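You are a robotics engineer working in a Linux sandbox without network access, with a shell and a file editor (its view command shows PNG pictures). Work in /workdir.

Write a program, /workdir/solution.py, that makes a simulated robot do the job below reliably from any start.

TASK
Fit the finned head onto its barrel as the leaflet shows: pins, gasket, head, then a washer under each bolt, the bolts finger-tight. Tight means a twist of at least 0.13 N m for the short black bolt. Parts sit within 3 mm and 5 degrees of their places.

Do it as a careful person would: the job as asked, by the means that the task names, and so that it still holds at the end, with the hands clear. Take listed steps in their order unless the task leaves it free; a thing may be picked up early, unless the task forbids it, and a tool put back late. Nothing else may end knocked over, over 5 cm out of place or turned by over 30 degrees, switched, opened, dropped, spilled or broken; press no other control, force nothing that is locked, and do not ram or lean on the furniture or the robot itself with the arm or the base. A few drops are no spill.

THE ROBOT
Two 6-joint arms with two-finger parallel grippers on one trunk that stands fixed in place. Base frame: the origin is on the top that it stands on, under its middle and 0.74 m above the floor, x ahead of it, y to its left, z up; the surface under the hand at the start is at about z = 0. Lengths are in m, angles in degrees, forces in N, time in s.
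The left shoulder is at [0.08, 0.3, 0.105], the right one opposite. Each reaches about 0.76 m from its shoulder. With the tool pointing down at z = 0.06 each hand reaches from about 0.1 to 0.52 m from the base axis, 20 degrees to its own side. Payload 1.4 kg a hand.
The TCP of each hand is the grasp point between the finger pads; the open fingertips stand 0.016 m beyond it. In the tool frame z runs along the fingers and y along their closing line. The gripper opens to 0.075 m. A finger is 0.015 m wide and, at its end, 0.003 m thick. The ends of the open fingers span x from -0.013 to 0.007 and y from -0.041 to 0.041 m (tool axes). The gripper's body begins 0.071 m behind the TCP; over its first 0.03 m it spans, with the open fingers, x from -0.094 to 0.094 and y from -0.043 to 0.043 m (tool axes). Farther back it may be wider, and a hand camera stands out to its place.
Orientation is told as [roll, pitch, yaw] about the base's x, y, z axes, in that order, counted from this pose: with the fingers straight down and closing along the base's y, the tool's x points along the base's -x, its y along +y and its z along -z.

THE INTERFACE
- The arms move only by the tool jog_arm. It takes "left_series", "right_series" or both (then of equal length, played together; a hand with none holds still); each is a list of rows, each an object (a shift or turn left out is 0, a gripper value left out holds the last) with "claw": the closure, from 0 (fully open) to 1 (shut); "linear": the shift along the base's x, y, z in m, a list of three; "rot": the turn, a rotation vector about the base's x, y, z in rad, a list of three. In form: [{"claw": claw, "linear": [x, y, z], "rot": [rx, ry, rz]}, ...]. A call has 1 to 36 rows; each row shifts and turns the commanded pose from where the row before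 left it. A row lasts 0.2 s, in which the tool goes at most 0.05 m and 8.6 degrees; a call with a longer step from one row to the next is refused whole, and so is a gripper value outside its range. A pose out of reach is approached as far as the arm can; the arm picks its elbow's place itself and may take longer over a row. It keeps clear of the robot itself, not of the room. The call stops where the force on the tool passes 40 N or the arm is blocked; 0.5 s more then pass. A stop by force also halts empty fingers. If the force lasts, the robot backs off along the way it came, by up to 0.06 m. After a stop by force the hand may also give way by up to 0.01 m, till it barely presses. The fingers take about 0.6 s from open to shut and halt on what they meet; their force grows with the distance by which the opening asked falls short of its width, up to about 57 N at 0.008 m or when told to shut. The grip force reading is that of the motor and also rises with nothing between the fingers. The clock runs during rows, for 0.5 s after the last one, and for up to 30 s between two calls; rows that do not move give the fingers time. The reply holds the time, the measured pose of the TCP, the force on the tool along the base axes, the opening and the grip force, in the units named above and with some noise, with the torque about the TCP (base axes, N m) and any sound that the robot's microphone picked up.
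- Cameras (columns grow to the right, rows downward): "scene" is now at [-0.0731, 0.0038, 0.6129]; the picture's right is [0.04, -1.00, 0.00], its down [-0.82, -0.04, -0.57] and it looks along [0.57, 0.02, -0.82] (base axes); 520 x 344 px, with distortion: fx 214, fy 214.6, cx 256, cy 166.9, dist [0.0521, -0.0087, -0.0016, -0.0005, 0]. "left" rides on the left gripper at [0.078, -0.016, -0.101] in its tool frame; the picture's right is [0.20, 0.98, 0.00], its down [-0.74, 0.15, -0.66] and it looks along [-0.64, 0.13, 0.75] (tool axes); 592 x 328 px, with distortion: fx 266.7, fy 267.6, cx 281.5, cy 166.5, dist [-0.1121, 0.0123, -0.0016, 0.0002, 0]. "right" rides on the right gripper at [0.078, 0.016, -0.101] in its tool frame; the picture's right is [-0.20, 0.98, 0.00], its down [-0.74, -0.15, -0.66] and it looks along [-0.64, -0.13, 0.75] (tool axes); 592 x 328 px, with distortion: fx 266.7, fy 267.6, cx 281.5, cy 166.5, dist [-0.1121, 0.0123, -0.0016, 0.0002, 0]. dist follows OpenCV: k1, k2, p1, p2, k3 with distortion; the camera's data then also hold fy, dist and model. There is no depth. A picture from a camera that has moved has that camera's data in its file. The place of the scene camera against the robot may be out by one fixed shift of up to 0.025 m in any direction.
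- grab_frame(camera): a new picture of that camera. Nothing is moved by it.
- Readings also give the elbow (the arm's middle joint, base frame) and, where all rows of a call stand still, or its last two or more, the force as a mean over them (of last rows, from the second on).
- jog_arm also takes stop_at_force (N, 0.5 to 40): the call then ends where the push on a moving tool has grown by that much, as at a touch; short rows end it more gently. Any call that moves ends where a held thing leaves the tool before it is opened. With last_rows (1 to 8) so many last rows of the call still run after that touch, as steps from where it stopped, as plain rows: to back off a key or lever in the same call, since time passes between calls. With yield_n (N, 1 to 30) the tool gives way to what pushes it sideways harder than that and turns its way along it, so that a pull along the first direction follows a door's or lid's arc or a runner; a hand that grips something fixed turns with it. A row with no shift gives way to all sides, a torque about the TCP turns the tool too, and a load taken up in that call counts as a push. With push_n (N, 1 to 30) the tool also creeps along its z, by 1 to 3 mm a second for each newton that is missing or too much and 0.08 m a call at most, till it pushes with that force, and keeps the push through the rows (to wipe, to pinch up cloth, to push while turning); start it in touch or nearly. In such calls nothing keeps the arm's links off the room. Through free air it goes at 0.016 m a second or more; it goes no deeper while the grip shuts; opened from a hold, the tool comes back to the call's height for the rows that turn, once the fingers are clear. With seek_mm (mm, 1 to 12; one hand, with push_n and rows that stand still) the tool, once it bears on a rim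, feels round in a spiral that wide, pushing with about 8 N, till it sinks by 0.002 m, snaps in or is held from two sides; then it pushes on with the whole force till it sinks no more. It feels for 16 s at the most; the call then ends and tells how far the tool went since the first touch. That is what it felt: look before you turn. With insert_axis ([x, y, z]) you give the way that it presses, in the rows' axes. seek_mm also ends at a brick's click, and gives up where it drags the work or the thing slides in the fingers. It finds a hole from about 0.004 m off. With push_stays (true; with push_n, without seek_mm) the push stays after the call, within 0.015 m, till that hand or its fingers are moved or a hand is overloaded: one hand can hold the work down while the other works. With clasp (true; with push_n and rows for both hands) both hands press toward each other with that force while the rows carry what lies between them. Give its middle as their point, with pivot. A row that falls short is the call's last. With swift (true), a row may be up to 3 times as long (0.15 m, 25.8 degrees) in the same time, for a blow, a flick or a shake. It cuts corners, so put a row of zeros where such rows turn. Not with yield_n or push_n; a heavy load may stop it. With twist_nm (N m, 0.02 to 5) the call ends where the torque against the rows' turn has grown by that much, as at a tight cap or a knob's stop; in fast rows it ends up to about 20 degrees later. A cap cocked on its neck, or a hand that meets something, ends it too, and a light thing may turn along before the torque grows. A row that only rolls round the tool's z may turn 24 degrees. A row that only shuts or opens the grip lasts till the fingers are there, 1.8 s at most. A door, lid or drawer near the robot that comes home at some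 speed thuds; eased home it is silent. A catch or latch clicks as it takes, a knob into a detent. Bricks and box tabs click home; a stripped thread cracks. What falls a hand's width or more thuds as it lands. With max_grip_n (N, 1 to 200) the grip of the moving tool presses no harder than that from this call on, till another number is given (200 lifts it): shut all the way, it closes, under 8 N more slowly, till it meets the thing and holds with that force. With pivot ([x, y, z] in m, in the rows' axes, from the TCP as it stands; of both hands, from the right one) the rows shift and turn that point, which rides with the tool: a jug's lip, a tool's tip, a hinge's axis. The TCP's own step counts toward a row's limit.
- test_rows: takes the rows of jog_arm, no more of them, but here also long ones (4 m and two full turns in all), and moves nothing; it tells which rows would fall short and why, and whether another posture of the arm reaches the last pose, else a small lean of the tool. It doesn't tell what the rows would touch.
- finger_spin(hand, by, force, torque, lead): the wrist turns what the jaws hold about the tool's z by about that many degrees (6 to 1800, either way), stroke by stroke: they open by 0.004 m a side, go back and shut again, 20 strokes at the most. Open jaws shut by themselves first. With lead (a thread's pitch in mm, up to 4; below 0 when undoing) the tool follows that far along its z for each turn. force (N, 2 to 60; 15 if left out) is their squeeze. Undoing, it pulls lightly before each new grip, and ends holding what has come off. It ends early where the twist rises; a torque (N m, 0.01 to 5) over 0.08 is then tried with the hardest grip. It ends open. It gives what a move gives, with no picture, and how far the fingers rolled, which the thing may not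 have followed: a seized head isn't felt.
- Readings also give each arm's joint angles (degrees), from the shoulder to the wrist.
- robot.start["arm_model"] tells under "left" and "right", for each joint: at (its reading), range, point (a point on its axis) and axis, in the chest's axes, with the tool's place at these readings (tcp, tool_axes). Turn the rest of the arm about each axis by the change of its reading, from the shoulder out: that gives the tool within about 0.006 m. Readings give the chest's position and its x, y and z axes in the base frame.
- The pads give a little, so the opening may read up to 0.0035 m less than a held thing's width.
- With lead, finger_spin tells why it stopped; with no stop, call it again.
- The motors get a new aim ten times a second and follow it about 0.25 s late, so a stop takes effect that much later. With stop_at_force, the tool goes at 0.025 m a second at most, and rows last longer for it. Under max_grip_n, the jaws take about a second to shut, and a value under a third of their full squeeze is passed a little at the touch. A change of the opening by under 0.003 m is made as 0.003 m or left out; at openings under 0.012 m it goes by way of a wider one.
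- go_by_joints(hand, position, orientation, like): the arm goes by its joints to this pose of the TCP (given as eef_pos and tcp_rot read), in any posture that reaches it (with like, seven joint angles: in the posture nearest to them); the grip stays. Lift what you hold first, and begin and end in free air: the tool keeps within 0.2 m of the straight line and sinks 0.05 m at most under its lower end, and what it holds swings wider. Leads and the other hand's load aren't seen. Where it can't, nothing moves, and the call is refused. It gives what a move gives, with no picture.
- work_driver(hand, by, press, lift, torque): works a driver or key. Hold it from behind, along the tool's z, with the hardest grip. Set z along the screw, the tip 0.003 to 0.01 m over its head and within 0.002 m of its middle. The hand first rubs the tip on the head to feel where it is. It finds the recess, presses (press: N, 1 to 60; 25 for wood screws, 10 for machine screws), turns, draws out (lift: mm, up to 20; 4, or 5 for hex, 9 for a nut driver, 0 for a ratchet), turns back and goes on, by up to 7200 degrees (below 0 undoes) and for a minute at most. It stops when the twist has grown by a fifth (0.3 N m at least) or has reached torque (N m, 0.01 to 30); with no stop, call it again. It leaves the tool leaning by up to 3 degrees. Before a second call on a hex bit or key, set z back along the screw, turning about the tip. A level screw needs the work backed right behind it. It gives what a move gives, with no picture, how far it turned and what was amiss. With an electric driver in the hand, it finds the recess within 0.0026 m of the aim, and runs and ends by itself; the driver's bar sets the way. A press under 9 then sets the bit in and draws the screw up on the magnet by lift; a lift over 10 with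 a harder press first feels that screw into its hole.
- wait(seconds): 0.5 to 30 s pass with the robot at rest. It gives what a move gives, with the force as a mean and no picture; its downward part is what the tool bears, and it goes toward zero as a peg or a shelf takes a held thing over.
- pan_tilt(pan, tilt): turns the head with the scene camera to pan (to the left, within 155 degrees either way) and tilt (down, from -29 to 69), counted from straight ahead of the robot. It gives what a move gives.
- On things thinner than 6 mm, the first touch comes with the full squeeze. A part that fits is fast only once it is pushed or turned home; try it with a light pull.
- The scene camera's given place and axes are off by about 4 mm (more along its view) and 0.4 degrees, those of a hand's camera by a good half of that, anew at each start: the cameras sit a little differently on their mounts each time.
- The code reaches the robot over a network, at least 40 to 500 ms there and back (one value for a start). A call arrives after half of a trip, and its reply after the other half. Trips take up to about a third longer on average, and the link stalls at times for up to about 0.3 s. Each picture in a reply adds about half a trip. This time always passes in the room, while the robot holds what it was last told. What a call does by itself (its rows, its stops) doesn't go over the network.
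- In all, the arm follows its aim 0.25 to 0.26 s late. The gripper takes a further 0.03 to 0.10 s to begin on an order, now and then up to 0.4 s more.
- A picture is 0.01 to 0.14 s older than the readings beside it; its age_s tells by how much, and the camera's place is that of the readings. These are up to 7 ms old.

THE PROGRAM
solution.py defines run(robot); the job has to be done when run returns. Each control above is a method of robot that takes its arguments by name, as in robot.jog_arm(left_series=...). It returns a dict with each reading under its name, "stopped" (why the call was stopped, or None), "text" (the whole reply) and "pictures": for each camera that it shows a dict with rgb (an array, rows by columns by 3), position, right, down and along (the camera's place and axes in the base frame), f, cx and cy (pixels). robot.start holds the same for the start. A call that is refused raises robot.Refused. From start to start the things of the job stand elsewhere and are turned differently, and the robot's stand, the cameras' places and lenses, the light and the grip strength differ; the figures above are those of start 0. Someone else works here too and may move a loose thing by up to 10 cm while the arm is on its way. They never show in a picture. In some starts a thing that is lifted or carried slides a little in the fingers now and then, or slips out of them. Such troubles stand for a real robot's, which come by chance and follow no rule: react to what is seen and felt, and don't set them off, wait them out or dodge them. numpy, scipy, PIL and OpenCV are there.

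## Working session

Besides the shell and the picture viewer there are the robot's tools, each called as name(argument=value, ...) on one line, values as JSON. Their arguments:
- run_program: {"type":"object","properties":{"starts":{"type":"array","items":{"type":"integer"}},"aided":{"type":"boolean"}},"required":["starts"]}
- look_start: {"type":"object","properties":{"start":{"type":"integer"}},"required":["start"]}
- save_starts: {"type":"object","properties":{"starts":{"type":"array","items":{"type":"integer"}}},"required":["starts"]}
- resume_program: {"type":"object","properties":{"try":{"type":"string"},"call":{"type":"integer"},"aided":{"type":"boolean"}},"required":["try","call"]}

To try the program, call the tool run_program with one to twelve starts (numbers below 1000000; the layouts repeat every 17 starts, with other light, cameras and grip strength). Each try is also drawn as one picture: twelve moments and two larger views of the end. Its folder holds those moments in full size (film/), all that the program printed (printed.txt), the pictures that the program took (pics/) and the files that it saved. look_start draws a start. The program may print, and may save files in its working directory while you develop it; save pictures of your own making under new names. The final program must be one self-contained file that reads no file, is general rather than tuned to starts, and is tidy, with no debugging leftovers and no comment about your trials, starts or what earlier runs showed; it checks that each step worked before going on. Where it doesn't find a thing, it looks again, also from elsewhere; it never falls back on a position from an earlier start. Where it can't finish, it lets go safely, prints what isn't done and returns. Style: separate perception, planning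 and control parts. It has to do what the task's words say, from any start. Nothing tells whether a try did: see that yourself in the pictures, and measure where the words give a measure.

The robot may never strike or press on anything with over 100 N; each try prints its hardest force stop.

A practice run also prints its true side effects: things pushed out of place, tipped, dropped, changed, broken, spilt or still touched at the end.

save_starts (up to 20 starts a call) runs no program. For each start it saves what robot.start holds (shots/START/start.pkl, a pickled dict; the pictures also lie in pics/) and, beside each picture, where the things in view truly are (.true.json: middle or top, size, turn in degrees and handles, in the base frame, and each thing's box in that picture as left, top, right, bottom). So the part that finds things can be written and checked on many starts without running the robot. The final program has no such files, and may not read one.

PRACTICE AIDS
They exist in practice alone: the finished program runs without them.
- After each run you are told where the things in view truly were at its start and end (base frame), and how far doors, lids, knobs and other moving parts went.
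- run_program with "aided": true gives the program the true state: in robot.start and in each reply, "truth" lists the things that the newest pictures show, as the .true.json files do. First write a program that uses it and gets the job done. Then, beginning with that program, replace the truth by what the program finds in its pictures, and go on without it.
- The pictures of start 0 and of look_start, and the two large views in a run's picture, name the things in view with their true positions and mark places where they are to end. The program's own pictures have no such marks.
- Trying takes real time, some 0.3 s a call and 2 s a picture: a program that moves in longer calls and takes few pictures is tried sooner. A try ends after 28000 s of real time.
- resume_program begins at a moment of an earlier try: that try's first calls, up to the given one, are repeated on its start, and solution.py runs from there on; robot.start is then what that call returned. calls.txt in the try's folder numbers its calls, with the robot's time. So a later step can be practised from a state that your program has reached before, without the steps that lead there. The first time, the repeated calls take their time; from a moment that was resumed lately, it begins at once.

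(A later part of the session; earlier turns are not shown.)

```bash
cd /workdir/dev; cat m/h_work.py
```

```text
# ---------------------------------------------------------------- control: moving about and looking

LANDMARKS = ("barrel", "gasket", "head", "gasket board", "bolt board")
SMALL_THINGS_LAYER = Block.on(np.eye(4), 0.3, 0, 0, 0.07, 1, 1)


class Workplace:
    """Both arms at the table: leads them about, and finds out with their cameras what is where."""

    def __init__(self, robot):
        self.robot = robot
        self.arms = [Arm(robot, side) for side in ("left", "right")]
        self.arms[0].partner, self.arms[1].partner = self.arms[::-1]
        self.calibration = Calibration([arm.kin for arm in self.arms])
        self.bench, self.scene_offset, self.posts = Bench(), np.zeros(3), {}
        self.last_seen, self.doubts_barrel = {}, False

    def nearer_first(self, point):
        return sorted(self.arms, key=lambda arm: norm(point - arm.kin.base))

    def obstacles(self, arm, but=(), other_at=None):
        other = arm.partner
        return [TABLE, MAST, *arm_blocks(other.kin, other.q if other_at is None else other_at, other.width, ARMS_APART),
                *self.bench.blocks(but)]

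    def room(self, arm, width=0.0):
        load = arm.part and np.vstack([block.corners() for block in arm.part.blocks()])
        return Room(arm.kin, [*self.obstacles(arm), SMALL_THINGS_LAYER], max(arm.width, width), load)

    def apart(self, arm, q, other_q):
        """How much room an arm has from the other one."""
        other = arm.partner
        return Room(arm.kin, arm_blocks(other.kin, other_q, other.width, ARMS_APART), arm.width).round_all(q)

    def go(self, arm, q, **options):
        """Leads an arm through free air; sends the other one to its rest if that is in the way."""
        if np.abs(q - arm.q).max() < 1.5:
            return
        other, width = arm.partner, max(arm.width, options.get("width") or 0)
        if other.part is None and self.apart(arm, q, other.q) < 0.015:
            self.park(other)
        try:
            way = self.room(arm, width).route(arm.q, q)
        except NoRoom:
            if other.part is None and np.abs(other.q - PARKED).max() > 5:
                other.travel(self.room(other).route(other.q, PARKED, thorough=True))
            way = self.room(arm, width).route(arm.q, q, thorough=True)
        arm.travel(way, **options)

    def park(self, arm):
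        self.go(arm, PARKED)

    def aligned_picture(self, arm, things, hulls=()):
        """A picture by which the hand's pose has been set right against known things, and whether that worked."""
        picture = arm.picture()
        leeway = spread(2, 0.4) if things == [self.bench["barrel"]] else spread(0.8, 0.2)
        correction = self.bench.register(picture.without(hulls), things, leeway)
        if correction is not None:
            picture.pose, arm.fix = correction @ picture.pose, correction @ arm.fix
        return picture, correction is not None

    # -- the large things

    def scene_pictures(self):
        for pan, tilt in ((0, 55), (25, 60), (-25, 60), (0, 42)):
            self.robot.pan_tilt(pan=pan, tilt=tilt)
            picture = Picture(self.robot.grab_frame(camera="scene")["pictures"]["scene"])
            picture.pose = shift(*self.scene_offset) @ picture.pose
            yield picture

    def find_from_afar(self, names):
        """Finds large things roughly with the scene camera, whose place is set right by what is known."""
        poses, shapes = {}, {**SHAPES, **{thing.name: thing.outline for thing in self.bench.things}}
        for picture in self.scene_pictures():
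            known = [thing for thing in self.bench.all(*LANDMARKS) if thing.name not in names]
            if known:
                correction = self.bench.register(picture, known, spread(6, 0.4))
                picture.pose = picture.pose if correction is None else correction @ picture.pose
            elif "barrel" not in poses:
                barrel = find_large(picture, "barrel", shapes["barrel"], poses)
                self.scene_offset[2] = 0 if barrel is None else DECK_Z - barrel[2, 3]
                picture.pose = shift(*self.scene_offset) @ picture.pose
            for name in names:
                pose = None if name in poses else find_large(picture, name, shapes[name], poses)
                if pose is not None:
                    poses[name] = upright(*pose[:2, 3], LEVELS[name], yaw_of(pose))
            if len(poses) == len(names):
                return poses
        raise Trouble("not found: " + ", ".join(name for name in names if name not in poses))

    def fit_large(self, picture, thing):
        shape = self.bench.shape(thing)
        if self.calibration.count(kin=picture.kin) < 2:
            return locate(picture, [thing.pose], shape, 56)
        fit = track([picture], thing.pose, shape, spread(3, 0.7), (5, 4, 3, 2, 2))
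        if fit.score > 0.75 and self.calibration.count(thing=thing):
            return fit
        poses = [thing.pose @ turn(2, yaw) for yaw in (-4, -2, 0, 2, 4)]
        anew = locate_level(picture, poses, shape, 28, spread((10, 10, 3), (0.7, 0.7, 3)))
        return anew if anew.score > fit.score + 0.05 else fit

    def sight(self, picture, things):
        """Fits the large things that a hand's picture shows; gives those that were found."""
        found = []
        for thing in things:
            eye, others = picture.pose[:3, 3], self.bench.blocks([thing])
            edges = place(thing.pose, thing.outline(place(inv(thing.pose), eye))[:, :3])
            least = 0.35 if "board" in thing.name else 0.5
            if norm(eye - thing.pose[:3, 3]) > 0.42 or view_of(picture, picture.pose, edges, others).mean() < least:
                continue
            fit = self.fit_large(picture, thing)
            fit.score < 0.7 and say(thing.name, 'score %.2f shown %.2f' % (fit.score, fit.shown), untwist(inv(thing.pose) @ fit.pose) / U6)  # DEV
            if fit.score > 0.6 and fit.shown > 0.3:
                self.calibration.add(picture, thing, fit)
                found.append(thing)
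                self.check_front(picture, thing, fit)
        return found

    def check_front(self, picture, thing, fit):
        if thing.name in FRONTS and not thing.fitted:
            exact = copy.copy(picture)
            exact.pose = thing.pose @ inv(self.calibration.sightings[-1][3])
            thing.front_evidence += front_evidence(exact, thing, self.bench.blocks([thing]))
            if thing.front_evidence < 0:
                self.calibration.turn_round(thing)

    def go_to_best(self, arm, views, merit, wanted, allowed=lambda q: True):
        """Takes the hand's camera to the best of some viewpoints that has room."""
        room = self.room(arm)
        ranked = [q for q, _ in sorted(views, key=lambda v: np.abs(v[0] - arm.q).max() / 4000 - merit(*v))]
        for need in (wanted, 0.7 * wanted):
            for q in itertools.islice((q for q in ranked if room.round_all(q) > need and allowed(q)), 4):
                try:
                    way = room.route(arm.q, q, need)
                except NoRoom:
                    continue
                if np.abs(q - arm.q).max() > 1:
                    arm.travel(way)
                return
        raise NoRoom("no place to look from")

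    def calibrate(self, arm):
        """Looks at the barrel from several postures, which shows how the arm differs from its readings."""
        barrel, pictures = self.bench["barrel"], []
        deck = place(barrel.pose, DECK_OUTLINE[::6, :3])
        views = [(q, camera) for q, camera in viewpoints(arm.kin, [barrel.pose[:3, 3]], (0.17, 0.27), (-10, 30))
                 if unit(camera[:3, 3] - barrel.pose[:3, 3])[2] > 0.6 and view_of(arm.lens, camera, deck, []).mean() > 0.9]
        for _ in range(6):
            first = not pictures
            self.go_to_best(arm, views, lambda q, _: self.calibration.gain(arm.kin, q, barrel) / 16
                            - first * norm(q[4:] - (90, 0)) / 300, (0.06, 0.04, 0.03)[len(pictures)])
            picture = arm.picture()
            views = [view for view in views if np.abs(view[0] - arm.q).max() > 10]
            if self.sight(picture, [barrel]):
                self.scene_offset[:2] = (barrel.pose - barrel.first_pose)[:2, 3]
                for thing in self.bench.things:
                    if not self.calibration.count(thing=thing):
                        thing.pose = shift(*self.scene_offset[:2]) @ thing.first_pose
                if not first:
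                    self.sight(picture, self.bench.all(*LANDMARKS[1:]))
                pictures.append(picture)
            if len(pictures) == 3:
                return pictures
        raise Trouble(f"the {arm.side} hand's camera doesn't find the barrel")

    def make_sure_of_front(self, thing):
        """Looks at a thing from further sides till it is plain which way its front points."""
        for arm in self.nearer_first(thing.pose[:3, 3]) * 2:
            if thing.front_evidence > 0.45 and self.calibration.count(thing=thing):
                return
            others = self.bench.blocks([thing])
            edges = place(thing.pose, thing.outline(Z)[::5, :3])

            def merit(_, camera):
                fronts = [front_view(arm.lens, camera, thing.pose @ turn(2, yaw), thing.name, others) for yaw in (0, 180)]
                return max(fronts) + 2 * min(view_of(arm.lens, camera, edges, others).mean(), 0.8)
            self.park(arm.partner)
            views = [view for view in viewpoints(arm.kin, [edges.mean(0)], (0.17, 0.3), (-10, 45))
                     if np.abs(view[0] - arm.q).max() > 15]
            self.go_to_best(arm, views, merit, 0.03)
            self.sight(arm.picture(), self.bench.all(*LANDMARKS))
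        if thing.front_evidence < 0.15:
            raise Trouble(f"the front of the {thing.name} can't be made out")

    def find_barrel_again(self):
        """Finds the barrel if it isn't where it was; it keeps what has been fitted to it."""
        for arm in self.arms:
            self.park(arm)
        old, pose = self.bench["barrel"], self.find_from_afar(["barrel"])["barrel"]
        if norm((pose - old.pose)[:2, 3]) > 0.01:
            barrel = Thing("barrel", min((pose, pose @ turn(2, 180)), key=lambda p: norm(p - old.pose)))
            barrel.fitted, barrel.front_evidence, self.posts = old.fitted, bool(old.fitted), {}
            self.bench.things[self.bench.things.index(old)] = barrel
            self.make_sure_of_front(barrel)

    def search_for_plate(self, name):
        """Looks for the gasket or the head: round where it was last, then wherever the scene camera sees its colour."""
        def spots():
            yield self.last_seen[name]
            for arm in self.arms:
                self.park(arm)
            yield from [spot for picture in self.scene_pictures() for spot in patches(picture, *PAINTS[name])[:1]]
        for spot in spots():
            arm = self.nearer_first(spot)[0]
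            self.park(arm.partner)
            with self.bench.supposing(Thing(name, self.bench["barrel"].pose @ SEATS[name][0])):
                pictures = self.comb(arm, shift(*spot[:2]), (0.04, 0.04), 3)
            self.align(pictures)
            pose = find_aslant(pictures, name)
            if pose is not None:
                self.bench.things.append(Thing(name, pose))
                return self.make_sure_of_front(self.bench[name])
        raise Trouble(f"the {name} isn't found")

    def view_stack(self, arm, marks, cover, hulls=(), liking=lambda camera: 0, allowed=lambda q: True, aligning=True):
        """A picture from a place where the hand's camera sees some points on or over the stack, and the stack to align it by."""
        barrel = self.bench["barrel"]
        stack, others = place(barrel.pose, barrel.outline(Z)[::8, :3]), self.bench.blocks([barrel]) * aligning
        if arm not in self.posts:
            self.posts[arm] = list(viewpoints(arm.kin, [barrel.pose[:3, 3] + 0.03 * Z], (0.16, 0.42), (-15, 55), 2500, 150))

        def shown(camera):
            return view_of(arm.lens, camera, marks, cover).mean(), view_of(arm.lens, camera, stack, others).mean()

        def merit(_, camera):
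            sight = marks.mean(0) - camera[:3, 3]
            return (2 * np.minimum(shown(camera), (1, 0.85)).sum() - 4 * max(norm(sight), 0.17)
                    - 2 * abs(unit(sight)[2] + 0.65) + liking(camera))
        views = self.posts[arm] + [(arm.q, arm.kin.true(arm.q) @ arm.kin.mount)]
        views = [(q, camera) for q, camera in views if min(shown(camera)) > 0.35]
        for _ in range(3):
            self.go_to_best(arm, views, merit, 0.03, allowed)
            picture, aligned = self.aligned_picture(arm, [barrel], hulls) if aligning else (arm.picture(), True)
            if aligned:
                say('   view merit %.2f' % merit(0, picture.pose), 'sight', marks.mean(0) - picture.pose[:3, 3])  # DEV
                return picture
            views = [view for view in views if np.abs(view[0] - arm.q).max() > 20]
        self.doubts_barrel = True
        raise Trouble("the barrel isn't where it was")

    def seat_pictures(self, part):
        """Pictures from two sides of a place on the stack where a part may be."""
        marks, cover = place(part.pose, marks_of(part.name)), self.bench.blocks()
        marks = marks[np.min([block.distance(marks) for block in cover], 0) > 0]
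        arm, pictures = self.nearer_first(part.middle)[0], []

        def liking(camera):
            return sum(2 * min(norm((camera - picture.pose)[:3, 3]) / 0.15, 1) for picture in pictures)
        with self.bench.supposing(part):
            self.park(arm.partner)
            for _ in range(2):
                pictures.append(self.view_stack(arm, marks, cover, liking=liking, aligning=part.name not in FRONTS))
        return pictures

    # -- the small parts

    def comb(self, arm, middle, half, count, pictures=(), calibrating=False):
        """Takes pictures till the table round a place has been seen from several sides."""
        grid = box_corners(*[np.arange(-h - 0.1, h + 0.101, 0.02) for h in half], [0])
        weights = np.exp(-norm(np.maximum(np.abs(grid[:, :2]) - half, 0), axis=1) / 0.08)
        spots, blocks, pictures = place(middle, grid), self.bench.blocks(), list(pictures)
        tops = heights([block for thing in self.bench.all(*LANDMARKS) for block in thing.blocks()], spots)
        spots[:, 2] = tops + 0.012
        weights = weights * within_reach(spots) * np.where(tops > 0.037, 3, 1) * (tops < 0.0385)
        spots, weights = spots[weights > 0], weights[weights > 0]
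        coverage = Coverage(spots, weights, blocks)
        views = list(viewpoints(arm.kin, spots[weights > 0.5 * min(weights.max(), 1)], (0.2, 0.3), (-25, 15)))
        for picture in pictures:
            coverage.add(picture)
        for _ in range(count):
            self.go_to_best(arm, views, lambda _, camera: coverage.gain(arm.lens, camera), 0.03)
            pictures.append(arm.picture())
            if calibrating:
                self.sight(pictures[-1], self.bench.all(*LANDMARKS))
            coverage.add(pictures[-1])
        return pictures

    def align(self, pictures):
        for picture in pictures:
            picture.pose = picture.kin.true(picture.q) @ picture.kin.mount
            correction = self.bench.register(picture, self.bench.all(*LANDMARKS), spread(1.2, 0.3))
            picture.pose = picture.pose if correction is None else correction @ picture.pose

    def missing(self, name):
        """How many parts of a kind are neither fitted nor known to lie somewhere."""
        return len(SEATS[name]) - len(self.bench.known(name))

    def note_parts(self, name, pictures, middle, radius, on_stack=False):
        """Adds the parts that some pictures show round a place to what is known."""
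        for part in PartFinder(name, pictures, self.bench, on_stack).find(middle, radius):
            part.trust -= 0.1 * sum(overlap(part, other) for other in self.bench.disproved if other.name == name)
            say('   candidate', name, '%.2f' % part.trust, part.middle * 1e3, 'L' * bool(lies(part.pose)), dev_miss(part)) if part.trust > 0.6 else None  # DEV
            if part.trust > SURE and self.missing(name) and not any(overlap(part, other) for other in self.bench.known(name)):
                self.bench.things.append(part)

    def search_for(self, name):
        """Looks for missing small parts: round where one was last, then all over the table."""
        wanted, last_seen = self.missing(name), self.last_seen[name] * (1, 1, 0)
        tiles = sorted(box_corners((0.3, 0.46), (-0.42, -0.21, 0, 0.21, 0.42), [0]), key=lambda p: norm(p - last_seen))
        for middle in ([last_seen] * 2 + tiles) * 2:
            arm = self.nearer_first(middle)[0]
            self.park(arm.partner)
            pictures = self.comb(arm, shift(*middle), (0.09, 0.09), 4)
            self.align(pictures)
            self.note_parts(name, pictures, middle, 0.2)
            if self.missing(name) < wanted:
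                return
        raise Failure(f"a {name} is nowhere to be found")

    def look_at_hands(self):
        """Finds how the cameras sit on the hands, and takes the arms out of the scene camera's view."""
        for arm in self.arms:
            self.calibration.see_fingers(arm.kin, arm.picture(self.robot.start["pictures"][arm.side]), arm.width)
            arm.travel([PARKED])
            self.calibration.see_fingers(arm.kin, arm.picture(), arm.width)
            arm.grip(0.026)
            arm.picture()

    def survey(self):
        """Calibrates the arms and finds everything."""
        for arm in self.arms:
            self.park(arm)
        self.scene_offset, self.posts = np.zeros(3), {}
        poses = self.find_from_afar(list(LEVELS))
        self.bench.things = [Thing(name, poses[name]) for name in LEVELS]
        pictures = {}
        for arm, name in zip(self.arms, ("gasket board", "bolt board")):
            seen = self.calibrate(arm)
            pictures[name] = self.comb(arm, self.bench[name].pose, BODIES[name][0][4:], 6, seen, calibrating=True)
            self.park(arm)
            if not self.calibration.count(thing=self.bench[name]):
                raise Trouble(f"the hand's camera doesn't find the {name}")
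        self.bench["leaflet"].pose = self.find_from_afar(["leaflet"])["leaflet"]
        for board, names in (("gasket board", ["pin"]), ("bolt board", ["washer", "bolt"])):
            self.align(pictures[board])
            for name in names:
                self.last_seen[name] = self.bench[board].pose[:3, 3]
                self.note_parts(name, pictures[board], self.last_seen[name], 0.26)
        for name in FRONTS:
            self.make_sure_of_front(self.bench[name])
```

```bash
cd /workdir/dev; cat m/i_job.py
```

```text
# ---------------------------------------------------------------- control: the job

GRIP_FORCE = {"pin": 35, "gasket": 35, "head": 200, "washer": 22, "bolt": 45}
# How many millimetres from its mark a part may be when it is lowered, and where else it is tried if it doesn't go in.
AIM_SLACK = {"pin": 0.6, "gasket": 0.5, "head": 0.5, "washer": 0.6, "bolt": 0.6}
OTHER_AIMS = np.array([(0, 0), (0, 0), (1.3, 0), (-1.3, 0), (0, 1.3), (0, -1.3)]) * MM
EMPTY_WIDTH, WIDTH_SLACK, SPIN_GRIP, WASHER_SHORT = 0.004, 0.0034, 25, 0.0006
# The twists that tell of a bolt's coming home and that prove it tight in spite of the joints' friction,
# and the turn by which its thread is used up.
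RISING_TWIST, TIGHT_TWIST, USUAL_TURN = 0.125, 0.3, 1700


class Job(Workplace):
    """Fits the parts one by one, and checks each."""

    def __init__(self, robot):
        super().__init__(robot)
        self.tried, self.taken_from, self.watching_from = {}, None, None
        self.turned = [0] * len(BOLT_HOLES)

    # -- taking a part

    def is_on_stack(self, part):
        return self.bench.is_over_stack(part.middle)

    def plan(self, name, seat, tried):
        """The loose part that is easiest to bring to a seat, and the plan for it."""
        goal, plans = self.bench["barrel"].pose @ seat, []
        for part in [part for part in self.bench.all(name) if self.is_on_stack(part)] or self.bench.all(name):
            planners = [GripPlanner(arm, name, goal, self.obstacles(arm, [part], PARKED), tried)
                        for arm in self.nearer_first(part.pose[:3, 3])]
            plans.append((part, planners))
        searches = [(part, functools.partial(planner.transfer, part.pose)) for part, planners in plans for planner in planners]
        searches += [(part, functools.partial(planner.detour, part.pose, onward))
                     for part, planners in plans for planner in planners for onward in planners]
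        best, limit = None, 25
        for part, search_under in searches:
            plan = search_under(limit)
            if plan:
                best, limit = (part, plan), plan.cost - 0.3
        if best is None:
            self.lose(plans[0][0])
            raise Trouble(f"no grip reaches the {name}")
        say('PLAN', name, best[1].arm.side, 'cost %.1f' % best[1].cost, 'detour' * (best[1].rest is not None), 'at', best[0].middle * 1e3, 'tilt %.0f -> %.0f' % tuple(np.arcsin(-(p @ best[1].grip.pose)[2, 0]) / DEG for p in (best[1].start, best[1].goal)))  # DEV
        return best

    def look_again(self, part, pictures):
        """Where pictures from close by show a loose part to be now, or None."""
        if part.name in FRONTS:
            shape, leeway = self.bench.shape(part), spread(4, 1.5)
            fit = track(pictures, part.pose, shape, leeway, (8, 6, 4, 3, 2, 2))
            fit = fit if fit.score > 0.7 else locate(pictures[-1], [part.pose], shape, 40)
            say('   look', part.name, 'score %.2f shown %.2f' % (fit.score, fit.shown), untwist(inv(part.pose) @ fit.pose) / U6)  # DEV
            return fit.pose if fit.score > 0.6 and fit.shown > 0.25 else None
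        found = PartFinder(part.name, pictures, self.bench, self.is_on_stack(part)).confirm(part.pose)
        return found and found.pose

    def lose(self, part):
        """Notes that a part isn't where it was taken to be."""
        self.bench.things.remove(part)
        self.bench.disproved.append(part)
        self.last_seen[part.name] = part.middle

    def approach(self, part, plan):
        """Brings the open hand round a part, looking twice on the way; tells whether the plan still holds."""
        arm, grip, pictures = plan.arm, plan.grip, []
        landmarks = [thing for thing in self.bench.all(*LANDMARKS[:1 if self.is_on_stack(part) else None]) if thing is not part]
        back = plan.start[:3, 2] if part.name == "gasket" else Z     # a gasket may lean on something
        self.go(arm, arm.kin.solve(shift(*HOVER * back) @ plan.start @ grip.open_pose, 0.5), width=max(grip.opening, 0.045))
        for height in (0.022, 0):
            pictures.append(self.aligned_picture(arm, landmarks)[0])
            pose = self.look_again(part, pictures)
            if pose is None:
                self.withdraw(arm)
                self.lose(part)
                raise Trouble(f"a {part.name} isn't where it was")
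            part.pose = pose
            start = min(like_poses(part.name, pose), key=lambda p: norm(p - plan.start))
            change, plan.start = gap(plan.start, start), start
            if norm(change[:3]) > 0.005 or norm(change[3:]) > 10 * DEG:
                self.withdraw(arm)
                return False
            hand = start @ grip.open_pose
            if height:
                arm.slide(shift(*height * back) @ hand, 0.3, width=grip.opening)
        arm.settle(shift(*(arm.pose - hand)[:3, 3] @ back * back) @ hand, slack=1.2, height_slack=4, twist_slack=3, rounds=4)
        arm.slide(hand)
        if norm(gap(hand, arm.pose)[:3]) < 0.009:
            arm.settle(hand, slack=1.0, height_slack=0.9, twist_slack=3, rounds=4)
        say('   at grip', gap(hand, arm.pose) / U6, 'F', arm.force)  # DEV
        if norm(gap(hand, arm.pose)[:3]) > 0.0045:
            raise Trouble(f"the hand doesn't get to the {part.name}")
        return True

    def take(self, part, plan):
        arm, grip = plan.arm, plan.grip
        if grip in FLAT_GRIPS:
            arm.lower(0.003)
            say('   touched down', gap(plan.start @ grip.pose, arm.pose) / U6, 'F', arm.force)  # DEV
        arm.grip(0, GRIP_FORCE[part.name])
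        if part.name == "washer" and arm.width > grip.width + WIDTH_SLACK / 2:     # it has caught the boss as well
            arm.grip(grip.opening)
            arm.settle(shift(0, 0, 0.0013) @ arm.pose, slack=1.2, height_slack=0.5, rounds=4)
            arm.grip(0, GRIP_FORCE[part.name])
        say('   gripped', arm.width)  # DEV
        if abs(arm.width - grip.width) > WIDTH_SLACK:
            arm.grip(grip.opening)
            self.withdraw(arm)
            self.lose(part)
            raise Trouble(f"the fingers didn't close on the {part.name} as planned")
        self.bench.things.remove(part)
        self.calibration.forget(part)
        offset = place(inv(arm.pose) @ plan.start @ grip.pose, PINCH) - PINCH
        plan.held = part.pose = shift(offset[0], 0, offset[2]) @ inv(grip.pose)
        arm.part, self.taken_from = part, plan.start
        arm.rise(HOVER)
        self.check_hold(arm)

    @staticmethod
    def check_hold(arm):
        if arm.width < EMPTY_WIDTH:
            raise Trouble(f"the {arm.part.name} has slipped out of the fingers")

    def let_go(self, arm, opening, height=0.0):
        """Opens the hand; the part counts as missing till it is seen again."""
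        part, arm.part = arm.part, None
        part.pose = arm.pose @ part.pose
        self.last_seen[part.name] = part.middle
        arm.rest()
        arm.grip(opening)
        if height:
            arm.rise(height)
        return part

    def set_down(self, arm, hand, opening):
        """Carries the part in hand to where it rests when the hand has a certain pose, and lets go of it."""
        self.go(arm, arm.kin.solve(shift(0, 0, HOVER) @ hand, 0))
        self.check_hold(arm)
        self.aligned_picture(arm, self.bench.all(*LANDMARKS), [block.corners() for block in arm.part.blocks(arm.pose)])
        arm.slide(shift(0, 0, 0.006) @ hand)
        arm.settle(shift(0, 0, 0.006) @ hand, slack=1.5, rounds=3)
        arm.lower(0.009)
        return self.let_go(arm, opening, HOVER)

    def lay_down(self, plan):
        """Lays the part in hand on the free spot of a detour."""
        part = self.set_down(plan.arm, plan.goal @ inv(plan.held), plan.grip.opening)
        part.pose = shift(*(part.middle - Thing(part.name, plan.rest).middle)[:2]) @ plan.rest
        self.bench.things.append(part)

    def fetch(self, name, seat, tried):
        """Takes a part in hand in such a way that it can be fitted; gives the plan."""
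        for _ in range(6):
            part, plan = self.plan(name, seat, tried)
            tried.append(plan)
            if self.approach(part, plan):
                self.take(part, plan)
                if plan.rest is None:
                    return plan
                self.lay_down(plan)
            tried.pop()
        raise Trouble(f"no hold was got on a {name}")

    # -- fitting it

    def post_watcher(self, arm, hand):
        """Sets the other arm's camera where it will see the part in hand over the stack, across this hand's own view.

        Where there is no room for it, the part is fitted without.
        """
        watcher, part = arm.partner, arm.part
        postures = [arm.kin.solve(shift(0, 0, up) @ hand, 0) for up in (0, 0.025)]
        marks = place(hand @ part.pose, marks_of(part.name)[:None if part.name in FRONTS else 3])
        own_eye, here = place(hand, arm.kin.mount[:3, 3]), watcher.kin.true(watcher.q) @ watcher.kin.mount

        def liking(camera):
            rays = unit((marks.mean(0) - [camera[:3, 3], own_eye]) * (1, 1, 0))
            return (part.name not in FRONTS) * abs(np.cross(*rays)[2]) + 0.12 * np.allclose(camera, here)

        def allowed(q):
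            return all(min(self.apart(watcher, q, other_q), self.apart(arm, other_q, q)) > 0.022 for other_q in postures)
        cover = arm_blocks(arm.kin, postures[0], arm.width) + self.bench.blocks()
        drawn_back = arm.kin.solve(shift(*0.08 * unit((arm.kin.base - hand[:3, 3])[:2]), 0.03) @ hand)
        for waiting in (arm.q, drawn_back, PARKED):
            if waiting is drawn_back and (waiting is None or self.room(arm).round_all(waiting) < 0.02):
                continue
            say('   waiting', waiting) if waiting is drawn_back or waiting is PARKED else 0  # DEV
            with contextlib.suppress(NoRoom):
                self.go(arm, waiting)
                hulls = arm.hulls() + [block.corners() for block in part.blocks(arm.pose)]
                self.view_stack(watcher, marks, cover, hulls, liking, allowed)
                self.watching_from = watcher.q
                return

    def stack_pictures(self, arm, part):
        """The picture that a hand takes of a part over the stack, and the other hand's if that is watching."""
        watcher, hulls = arm.partner, [block.corners() for block in part.blocks()]
        pictures = [arm.picture() if part.name in FRONTS else self.aligned_picture(arm, [self.bench["barrel"]], hulls)[0]]
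        if self.watching_from is not None and np.abs(watcher.q - self.watching_from).max() < 3:
            body = [block.corners() for block in arm_blocks(arm.kin, arm.q, arm.width)[4:6]]
            pictures.append(watcher.picture().without(arm.hulls() + body))
        return pictures

    def measure(self, plan, fit_part=True):
        """Sets the hand's pose right by the stack, and finds how the part sits in the hand."""
        arm, part = plan.arm, plan.arm.part
        self.check_hold(arm)
        pictures = self.stack_pictures(arm, Thing(part.name, arm.pose @ part.pose))
        if not fit_part:
            return
        shape, first = self.bench.shape(Thing(part.name, arm.pose @ plan.held)), pictures[:1 if part.name in FRONTS else 2]
        fit = fit_in_hand(first, arm.pose, plan.held, shape)
        if fit.score < 0.6:
            slipped = fit_slipped(first, arm.pose, plan.held, shape)
            say('   slipped?', 'support %.2f -> %.2f' % (fit.support, slipped.support), untwist(inv(plan.held) @ slipped.pose) / U6)  # DEV
            if slipped.support > fit.support + 0.12:
                fit, plan.held = slipped, slipped.pose
        if part.name in FRONTS:
            if fit.score < 0.5:
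                raise Trouble(f"the {part.name} isn't seen in the hand")
            say('   own fit %.2f %.2f' % (fit.score, fit.shown), untwist(inv(plan.held) @ fit.pose) / U6)  # DEV
            plan.held = fit.pose
            fit = track(pictures[-1:], arm.pose @ fit.pose, shape, spread(1.5, 0.4), (4, 3, 2, 2))
            fit.pose = inv(arm.pose) @ fit.pose
        part.pose = fit.pose if fit.score > 0.5 else plan.held
        say('   measure', part.name, 'score %.2f shown %.2f' % (fit.score, fit.shown), untwist(inv(plan.held) @ fit.pose) / U6, dev_miss(Thing(part.name, arm.pose @ part.pose)))  # DEV

    def line_up(self, plan, mark):
        """Brings the part to a mark over its seat, by what the cameras see."""
        arm, part = plan.arm, plan.arm.part
        slack = AIM_SLACK[part.name]
        for _ in range(5):
            if not arm.settle(mark @ inv(part.pose), part.pose[:3, 3], slack, 1.2, 0.45 if part.name in FRONTS else 6):
                arm.lower(-0.003)
                mark = shift(0, 0, 0.001) @ mark
            self.measure(plan, fit_part=part.name != "pin")
            miss = gap(arm.pose @ part.pose, mark) / spread(1, 1)
            say('   miss', miss, dev_miss(Thing(part.name, arm.pose @ part.pose)))  # DEV
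            if norm(miss[:2]) < slack + 0.15 and abs(miss[2]) < 2 and norm(miss[3:5]) < 2 and (part.name not in FRONTS or abs(miss[5]) < 0.6):
                return
        if norm(miss[:2]) > 2:
            raise Trouble(f"the {part.name} can't be brought over its seat")

    @staticmethod
    def bring_down(plan):
        """Lowers the part in hand into its seat, feeling for the way where it catches; tells whether it is in."""
        arm, part = plan.arm, plan.arm.part
        entry, release = FITTING[part.name]

        def height():
            return (arm.pose @ part.pose - plan.goal)[2, 3]

        def aside():
            return norm((arm.pose @ part.pose - plan.goal)[:2, 3])

        def is_in():
            return height() < max(release + 0.0035, entry - 0.009) and aside() < 0.007
        is_bolt = part.name == "bolt"
        if is_bolt:     # step by step, since it drags its washer along if it is pressed down beside the hole
            arm.lower(height() - entry + 0.007)
            say('   entered to %.1f' % (height() * 1e3), 'F', arm.force, (arm.pose @ part.pose - plan.goal)[:2, 3] * 1e3)  # DEV
            if height() > entry - 0.003:
                return False
            arm.lower(0.007)
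            say('   further to %.1f' % (height() * 1e3), 'F', arm.force, (arm.pose @ part.pose - plan.goal)[:2, 3] * 1e3)  # DEV
        if not is_bolt or is_in():
            arm.lower(height() - max(release, entry - 0.014) + 0.0035)
            say('   lowered to %.1f' % (height() * 1e3), 'F', arm.force, (arm.pose @ part.pose - plan.goal)[:2, 3] * 1e3, arm.width)  # DEV
        for _ in range(2):
            if part.name != "gasket" and not is_in() and aside() < (0.003 if is_bolt else 0.005):
                arm.feel_for_hole()
                say('   sought to %.1f' % (height() * 1e3), (arm.pose @ part.pose - plan.goal)[:2, 3] * 1e3, arm.width)  # DEV
        if not is_in():
            return False
        if height() > release + 0.0035:
            arm.rise(release - height())
        return True

    def fit_in(self, plan, hole):
        """Carries the part in hand to its seat, lowers it in and lets go."""
        arm, part = plan.arm, plan.arm.part
        entry = FITTING[part.name][0]

        def hand(height):
            return shift(0, 0, entry + height) @ plan.goal @ inv(part.pose)
        self.watching_from = None
        if part.name != "washer":
            self.post_watcher(arm, hand(0.004))
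        self.go(arm, arm.kin.solve(hand(0.022), 0), speed=0.5 if part.name == "head" else 0.7)
        for aside in OTHER_AIMS:
            self.measure(plan)
            dev_fault(part.name)  # DEV
            overhang = -place(inv(part.pose), np.vstack(both_fingers(FINGER_EDGE, arm.width)))[:, 2].min()
            height = max(0.0035, 0.0026 + overhang) if part.name == "washer" else 0.0035
            arm.slide(hand(height + 0.001))
            mark = plan.goal @ shift(*aside, entry + height)
            if part.name == "washer":
                say('   height %.1f' % (height * 1e3))  # DEV
                mark[:2, 3] += WASHER_SHORT * unit((arm.pose @ arm.kin.mount - mark)[:2, 3])
                mark[:2, 3] += DEV.get('off', 0) * unit(RANDOM.normal(size=2)) * (len(self.tried.get(("washer", hole), [])) < 2)  # DEV
            if part.name == "bolt": mark[:2, 3] += DEV.get('boff', 0) * unit(RANDOM.normal(size=2)) * (DEV.setdefault(('b', hole), part) is part and not DEV.get(('c', hole))); DEV['c', hole] = 1  # DEV
            self.line_up(plan, mark)
            if part.name == "washer" or self.bring_down(plan):
                return self.let_go(arm, plan.grip.opening, 0.04)
            arm.rise((hand(0.022) - arm.pose)[2, 3])
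            if part.name == "bolt":
                self.follow_washer(plan, hole)
        raise Trouble(f"the {part.name} doesn't go in")

    def follow_washer(self, plan, hole):
        """Aims the bolt in hand anew at its washer, which it may have pushed."""
        washer, seat = self.fitted("washer", hole), self.seat("washer", hole)
        pose = find_on_stack(self.stack_pictures(plan.arm, Thing("bolt", plan.arm.pose @ plan.arm.part.pose)), "washer", seat)
        if not is_seated("washer", pose, seat):
            raise Trouble("a washer has been pushed aside")
        washer.pose = shift(*(inv(seat) @ pose)[:2, 3]) @ SEATS["washer"][hole]
        plan.goal[:2, 3] = pose[:2, 3]

    def seat(self, name, hole):
        return self.bench["barrel"].pose @ SEATS[name][hole]

    def accept(self, name, hole, pose):
        """Counts a part as fitted if it has been seen on its seat; tells whether it has."""
        if not is_seated(name, pose, self.seat(name, hole)):
            return False
        aside = (inv(self.seat(name, hole)) @ pose)[:2, 3] * (name == "washer")
        self.bench["barrel"].fitted.append(Thing(name, shift(*aside) @ SEATS[name][hole]))
        return True

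    def glance_at_seat(self, arm, name, hole):
        """Tells whether the cameras, from where they are, see a part on its seat."""
        pictures = self.stack_pictures(arm, Thing(name, self.seat(name, hole)))
        return self.accept(name, hole, find_on_stack(pictures[-1:] if name in FRONTS else pictures, name, self.seat(name, hole)))

    def look_at_seat(self, name, hole):
        """Tells whether a part is on its seat, as seen from two sides; notes one that is elsewhere on the stack."""
        pictures = self.seat_pictures(Thing(name, self.seat(name, hole)))
        pose = find_on_stack(pictures, name, self.seat(name, hole))
        if self.accept(name, hole, pose):
            return True
        if pose is not None:
            self.bench.things.append(Thing(name, pose))
        elif name not in FRONTS:
            self.note_parts(name, pictures, self.bench["barrel"].pose[:3, 3], 0.065, on_stack=True)
        return False

    # -- mishaps

    def withdraw(self, arm):
        """Lifts a hand clear of what is round it."""
        for _ in range(3):
            if self.room(arm).round_all(arm.q) > 0.012:
                return
            try:
                arm.rise(0.03)
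            except Trouble:
                arm.travel([Room.lifted(arm.q, 5)])

    def put_away(self, arm):
        """Sets the part in hand down where it was taken from or, if that was a rack's hole, on a free spot."""
        part = arm.part
        hands = [self.taken_from @ inv(part.pose)] if part.name not in RACK_HOLES or lies(self.taken_from) else []
        for spot, _ in GripPlanner(arm, part.name, None, self.obstacles(arm)).free_spots() if part.name not in FRONTS else []:
            hand = turn(2, azimuth(arm.kin, spot) - azimuth(arm.kin, arm.pose[:3, 3])) @ arm.pose
            points = np.vstack([*(block.corners() for block in part.blocks(hand)), place(hand, FINGER_EDGE)])
            hands.append(shift(*spot - np.r_[place(hand, PINCH)[:2], points[:, 2].min()]) @ hand)
        hand = next((hand for hand in hands if all(arm.kin.solve(shift(0, 0, up) @ hand, 1) is not None for up in (0, HOVER))), None)
        if hand is None:
            raise Trouble(f"there is no place to put the {part.name} down")
        rest = hand @ part.pose
        self.set_down(arm, hand, min(arm.width + 0.012, OPEN_WIDTH))
        if part.name not in FRONTS:
            self.bench.things.append(Thing(part.name, rest))

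    def recover(self):
        """Frees the hands after a mishap."""
        for arm in self.arms:
            if arm.part:
                arm.rest()
            if arm.part and arm.width < EMPTY_WIDTH:
                self.let_go(arm, 0.02)
            elif not arm.part and arm.is_shut:
                arm.grip(arm.width + 0.012)
            self.withdraw(arm)
            if arm.part:
                self.put_away(arm)
        if self.doubts_barrel:
            self.doubts_barrel = False
            self.find_barrel_again()

    # -- one part after the other

    def fitted(self, name, hole):
        return min((part for part in self.bench["barrel"].fitted if part.name == name),
                   key=lambda part: norm((part.pose - SEATS[name][hole])[:3, 3]))

    def aim_for(self, name, hole):
        """Where a part is brought down: a bolt has to pass its washer, which may lie a little aside."""
        aside = (self.fitted("washer", hole).pose - SEATS[name][hole])[:2, 3] if name == "bolt" else np.zeros(2)
        return shift(*aside - unit(aside) * min(norm(aside) / 2, 0.0006)) @ SEATS[name][hole]

    def check_washer(self, hole):
        """Sets a washer right again if a bolt has pushed it aside."""
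        self.bench["barrel"].fitted.remove(self.fitted("washer", hole))
        self.last_seen["washer"] = self.seat("washer", hole)[:3, 3]
        self.persist(self.fit_part, "washer", hole, tries=5)

    def fit_part(self, name, hole):
        """Makes one try at fitting a part."""
        tried = self.tried.setdefault((name, hole), [])
        if self.missing(name) and self.bench.is_over_stack(self.last_seen[name]) and self.look_at_seat(name, hole):
            return
        if self.missing(name):
            (self.search_for_plate if name in FRONTS else self.search_for)(name)
        if name == "bolt" and tried and not any(map(self.is_on_stack, self.bench.all(name))):
            self.check_washer(hole)
        plan = self.fetch(name, self.aim_for(name, hole), tried)
        self.fit_in(plan, hole)
        if not (self.glance_at_seat(plan.arm, name, hole) or self.look_at_seat(name, hole)):
            raise Trouble(f"the {name} isn't on its seat")

    # -- turning the bolts

    def plan_strokes(self, bolt, top):
        """The arm that turns a bolt best, its hand's lean, and the headings at which each stroke begins and ends."""
        barrel = self.bench["barrel"]
        barrel.fitted.remove(bolt)
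        plans = [(*spinning(arm.kin, self.obstacles(arm, other_at=PARKED), top), arm) for arm in self.arms]
        barrel.fitted.append(bolt)
        cost, *strokes, arm = min(plans, key=lambda plan: plan[0])
        if not strokes:
            raise Failure("no arm can turn a bolt")
        say('SPIN', arm.side, 'cost %.1f' % cost, strokes[0], strokes[1] - strokes[2])  # DEV
        return arm, *strokes

    def tighten(self, hole):
        """Turns a bolt down stroke by stroke; near the end of its thread, each stroke feels for the twist."""
        barrel, bolt = self.bench["barrel"], self.fitted("bolt", hole)
        tight = shift(0, 0, -LOOSE_BOLT_RISE) @ SEATS["bolt"][hole]
        top = place(barrel.pose @ tight, BOLT_LENGTH * Z)
        arm, lean, first, last = self.plan_strokes(bolt, top)

        def hand(heading, up=0.0):
            return spin_pose(top + Z * (up + max(LOOSE_BOLT_RISE - self.turned[hole] / 360 * THREAD_LEAD, 0)), heading, lean)

        def stroke(step):
            return [arm.solve(hand(heading)) for heading in np.linspace(first, last, round((first - last) / step) + 1)]
        self.park(arm.partner)
        self.go(arm, arm.kin.solve(hand(first, 0.03), 0), width=SPIN_OPENING)
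        self.doubts_barrel = not self.aligned_picture(arm, [barrel])[1]
        arm.slide(hand(first))
        near_end = self.turned[hole] > 0
        while True:
            arm.settle(hand(first), slack=2.5, height_slack=2, twist_slack=8, rounds=3)
            if near_end and self.feels_tight(arm, stroke(6)):
                break
            self.turned[hole] += first - last
            if not near_end:
                arm.sweep(stroke(15), 0, SPIN_GRIP)
            say('   stroke', '%.0f' % self.turned[hole], 'w', arm.width, 'Tz', arm.torque[2], (place(arm.pose, PINCH) - place(hand(last), PINCH)) * 1e3, 'F', arm.force)  # DEV
            if not self.holds_bolt(arm):
                raise Trouble("the fingers don't hold the bolt's head")
            if self.turned[hole] > 2 * USUAL_TURN:
                self.turned[hole] = 0
                raise Trouble("a bolt doesn't get tight")
            near_end = arm.torque[2] > RISING_TWIST or self.turned[hole] + first - last > USUAL_TURN
            arm.sweep(stroke(15)[::-1], SPIN_OPENING)
        arm.grip(SPIN_OPENING)
        arm.rise(0.04)
        bolt.pose = tight
        down = Thing("bolt", barrel.pose @ tight)
        if (stands_proud(self.stack_pictures(arm, down), down.pose)
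                and stands_proud(self.seat_pictures(Thing("bolt", shift(0, 0, 0.015) @ down.pose)), down.pose)):
            raise Trouble("a bolt is stuck before it is down")

    @staticmethod
    def holds_bolt(arm):
        return 0.013 < arm.width < 0.022

    def feels_tight(self, arm, way):
        """Turns a bolt in small steps with a firm grip; tells whether the twist rises as at a tight bolt."""
        arm.grip(0, GRIP_FORCE["bolt"])
        for last, q in zip(way, way[1:]):
            arm.run([arm.dragging(q, q - last)] * 2)
            say('      twist', arm.torque[2], arm.width)  # DEV
            if arm.torque[2] > TIGHT_TWIST and self.holds_bolt(arm):
                arm.rest()
                return True
        return False

    # -- the whole job

    def persist(self, step, *arguments, tries=3):
        """Tries a step till it works."""
        for attempt in range(tries):
            try:
                if attempt:
                    self.recover()
                return step(*arguments)
            except Failure:
                raise
            except Exception as trouble:
                print(f"trying again, because {trouble}")
                dev_retry(True)  # DEV
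        raise Failure("it went wrong again and again")

    def clear_hands(self):
        """Lets go of all, and takes the hands out of the way."""
        self.recover()
        for arm in self.arms:
            self.park(arm)


def run(robot):
    job = Job(robot)
    steps = [("look at the hands", job.look_at_hands), ("find the parts", lambda: job.persist(job.survey))]
    steps += [(f"fit {name} {hole + 1}", functools.partial(job.persist, job.fit_part, name, hole, tries=10))
              for name in ("pin", "gasket", "head", "washer", "bolt") for hole in range(len(SEATS[name]))]
    steps += [(f"tighten bolt {hole + 1}", functools.partial(job.persist, job.tighten, hole, tries=5)) for hole in (0, 2, 1, 3)]
    try:
        while steps:
            steps[0][1]()
            steps.pop(0)
    except Exception as failure:
        print(f"giving up, because {failure}")
    try:
        job.persist(job.clear_hands)
    except Failure:
        steps.append(("clear the hands", None))
    print("not done: " + ", ".join(name for name, _ in steps) if steps else "the job is done")
```

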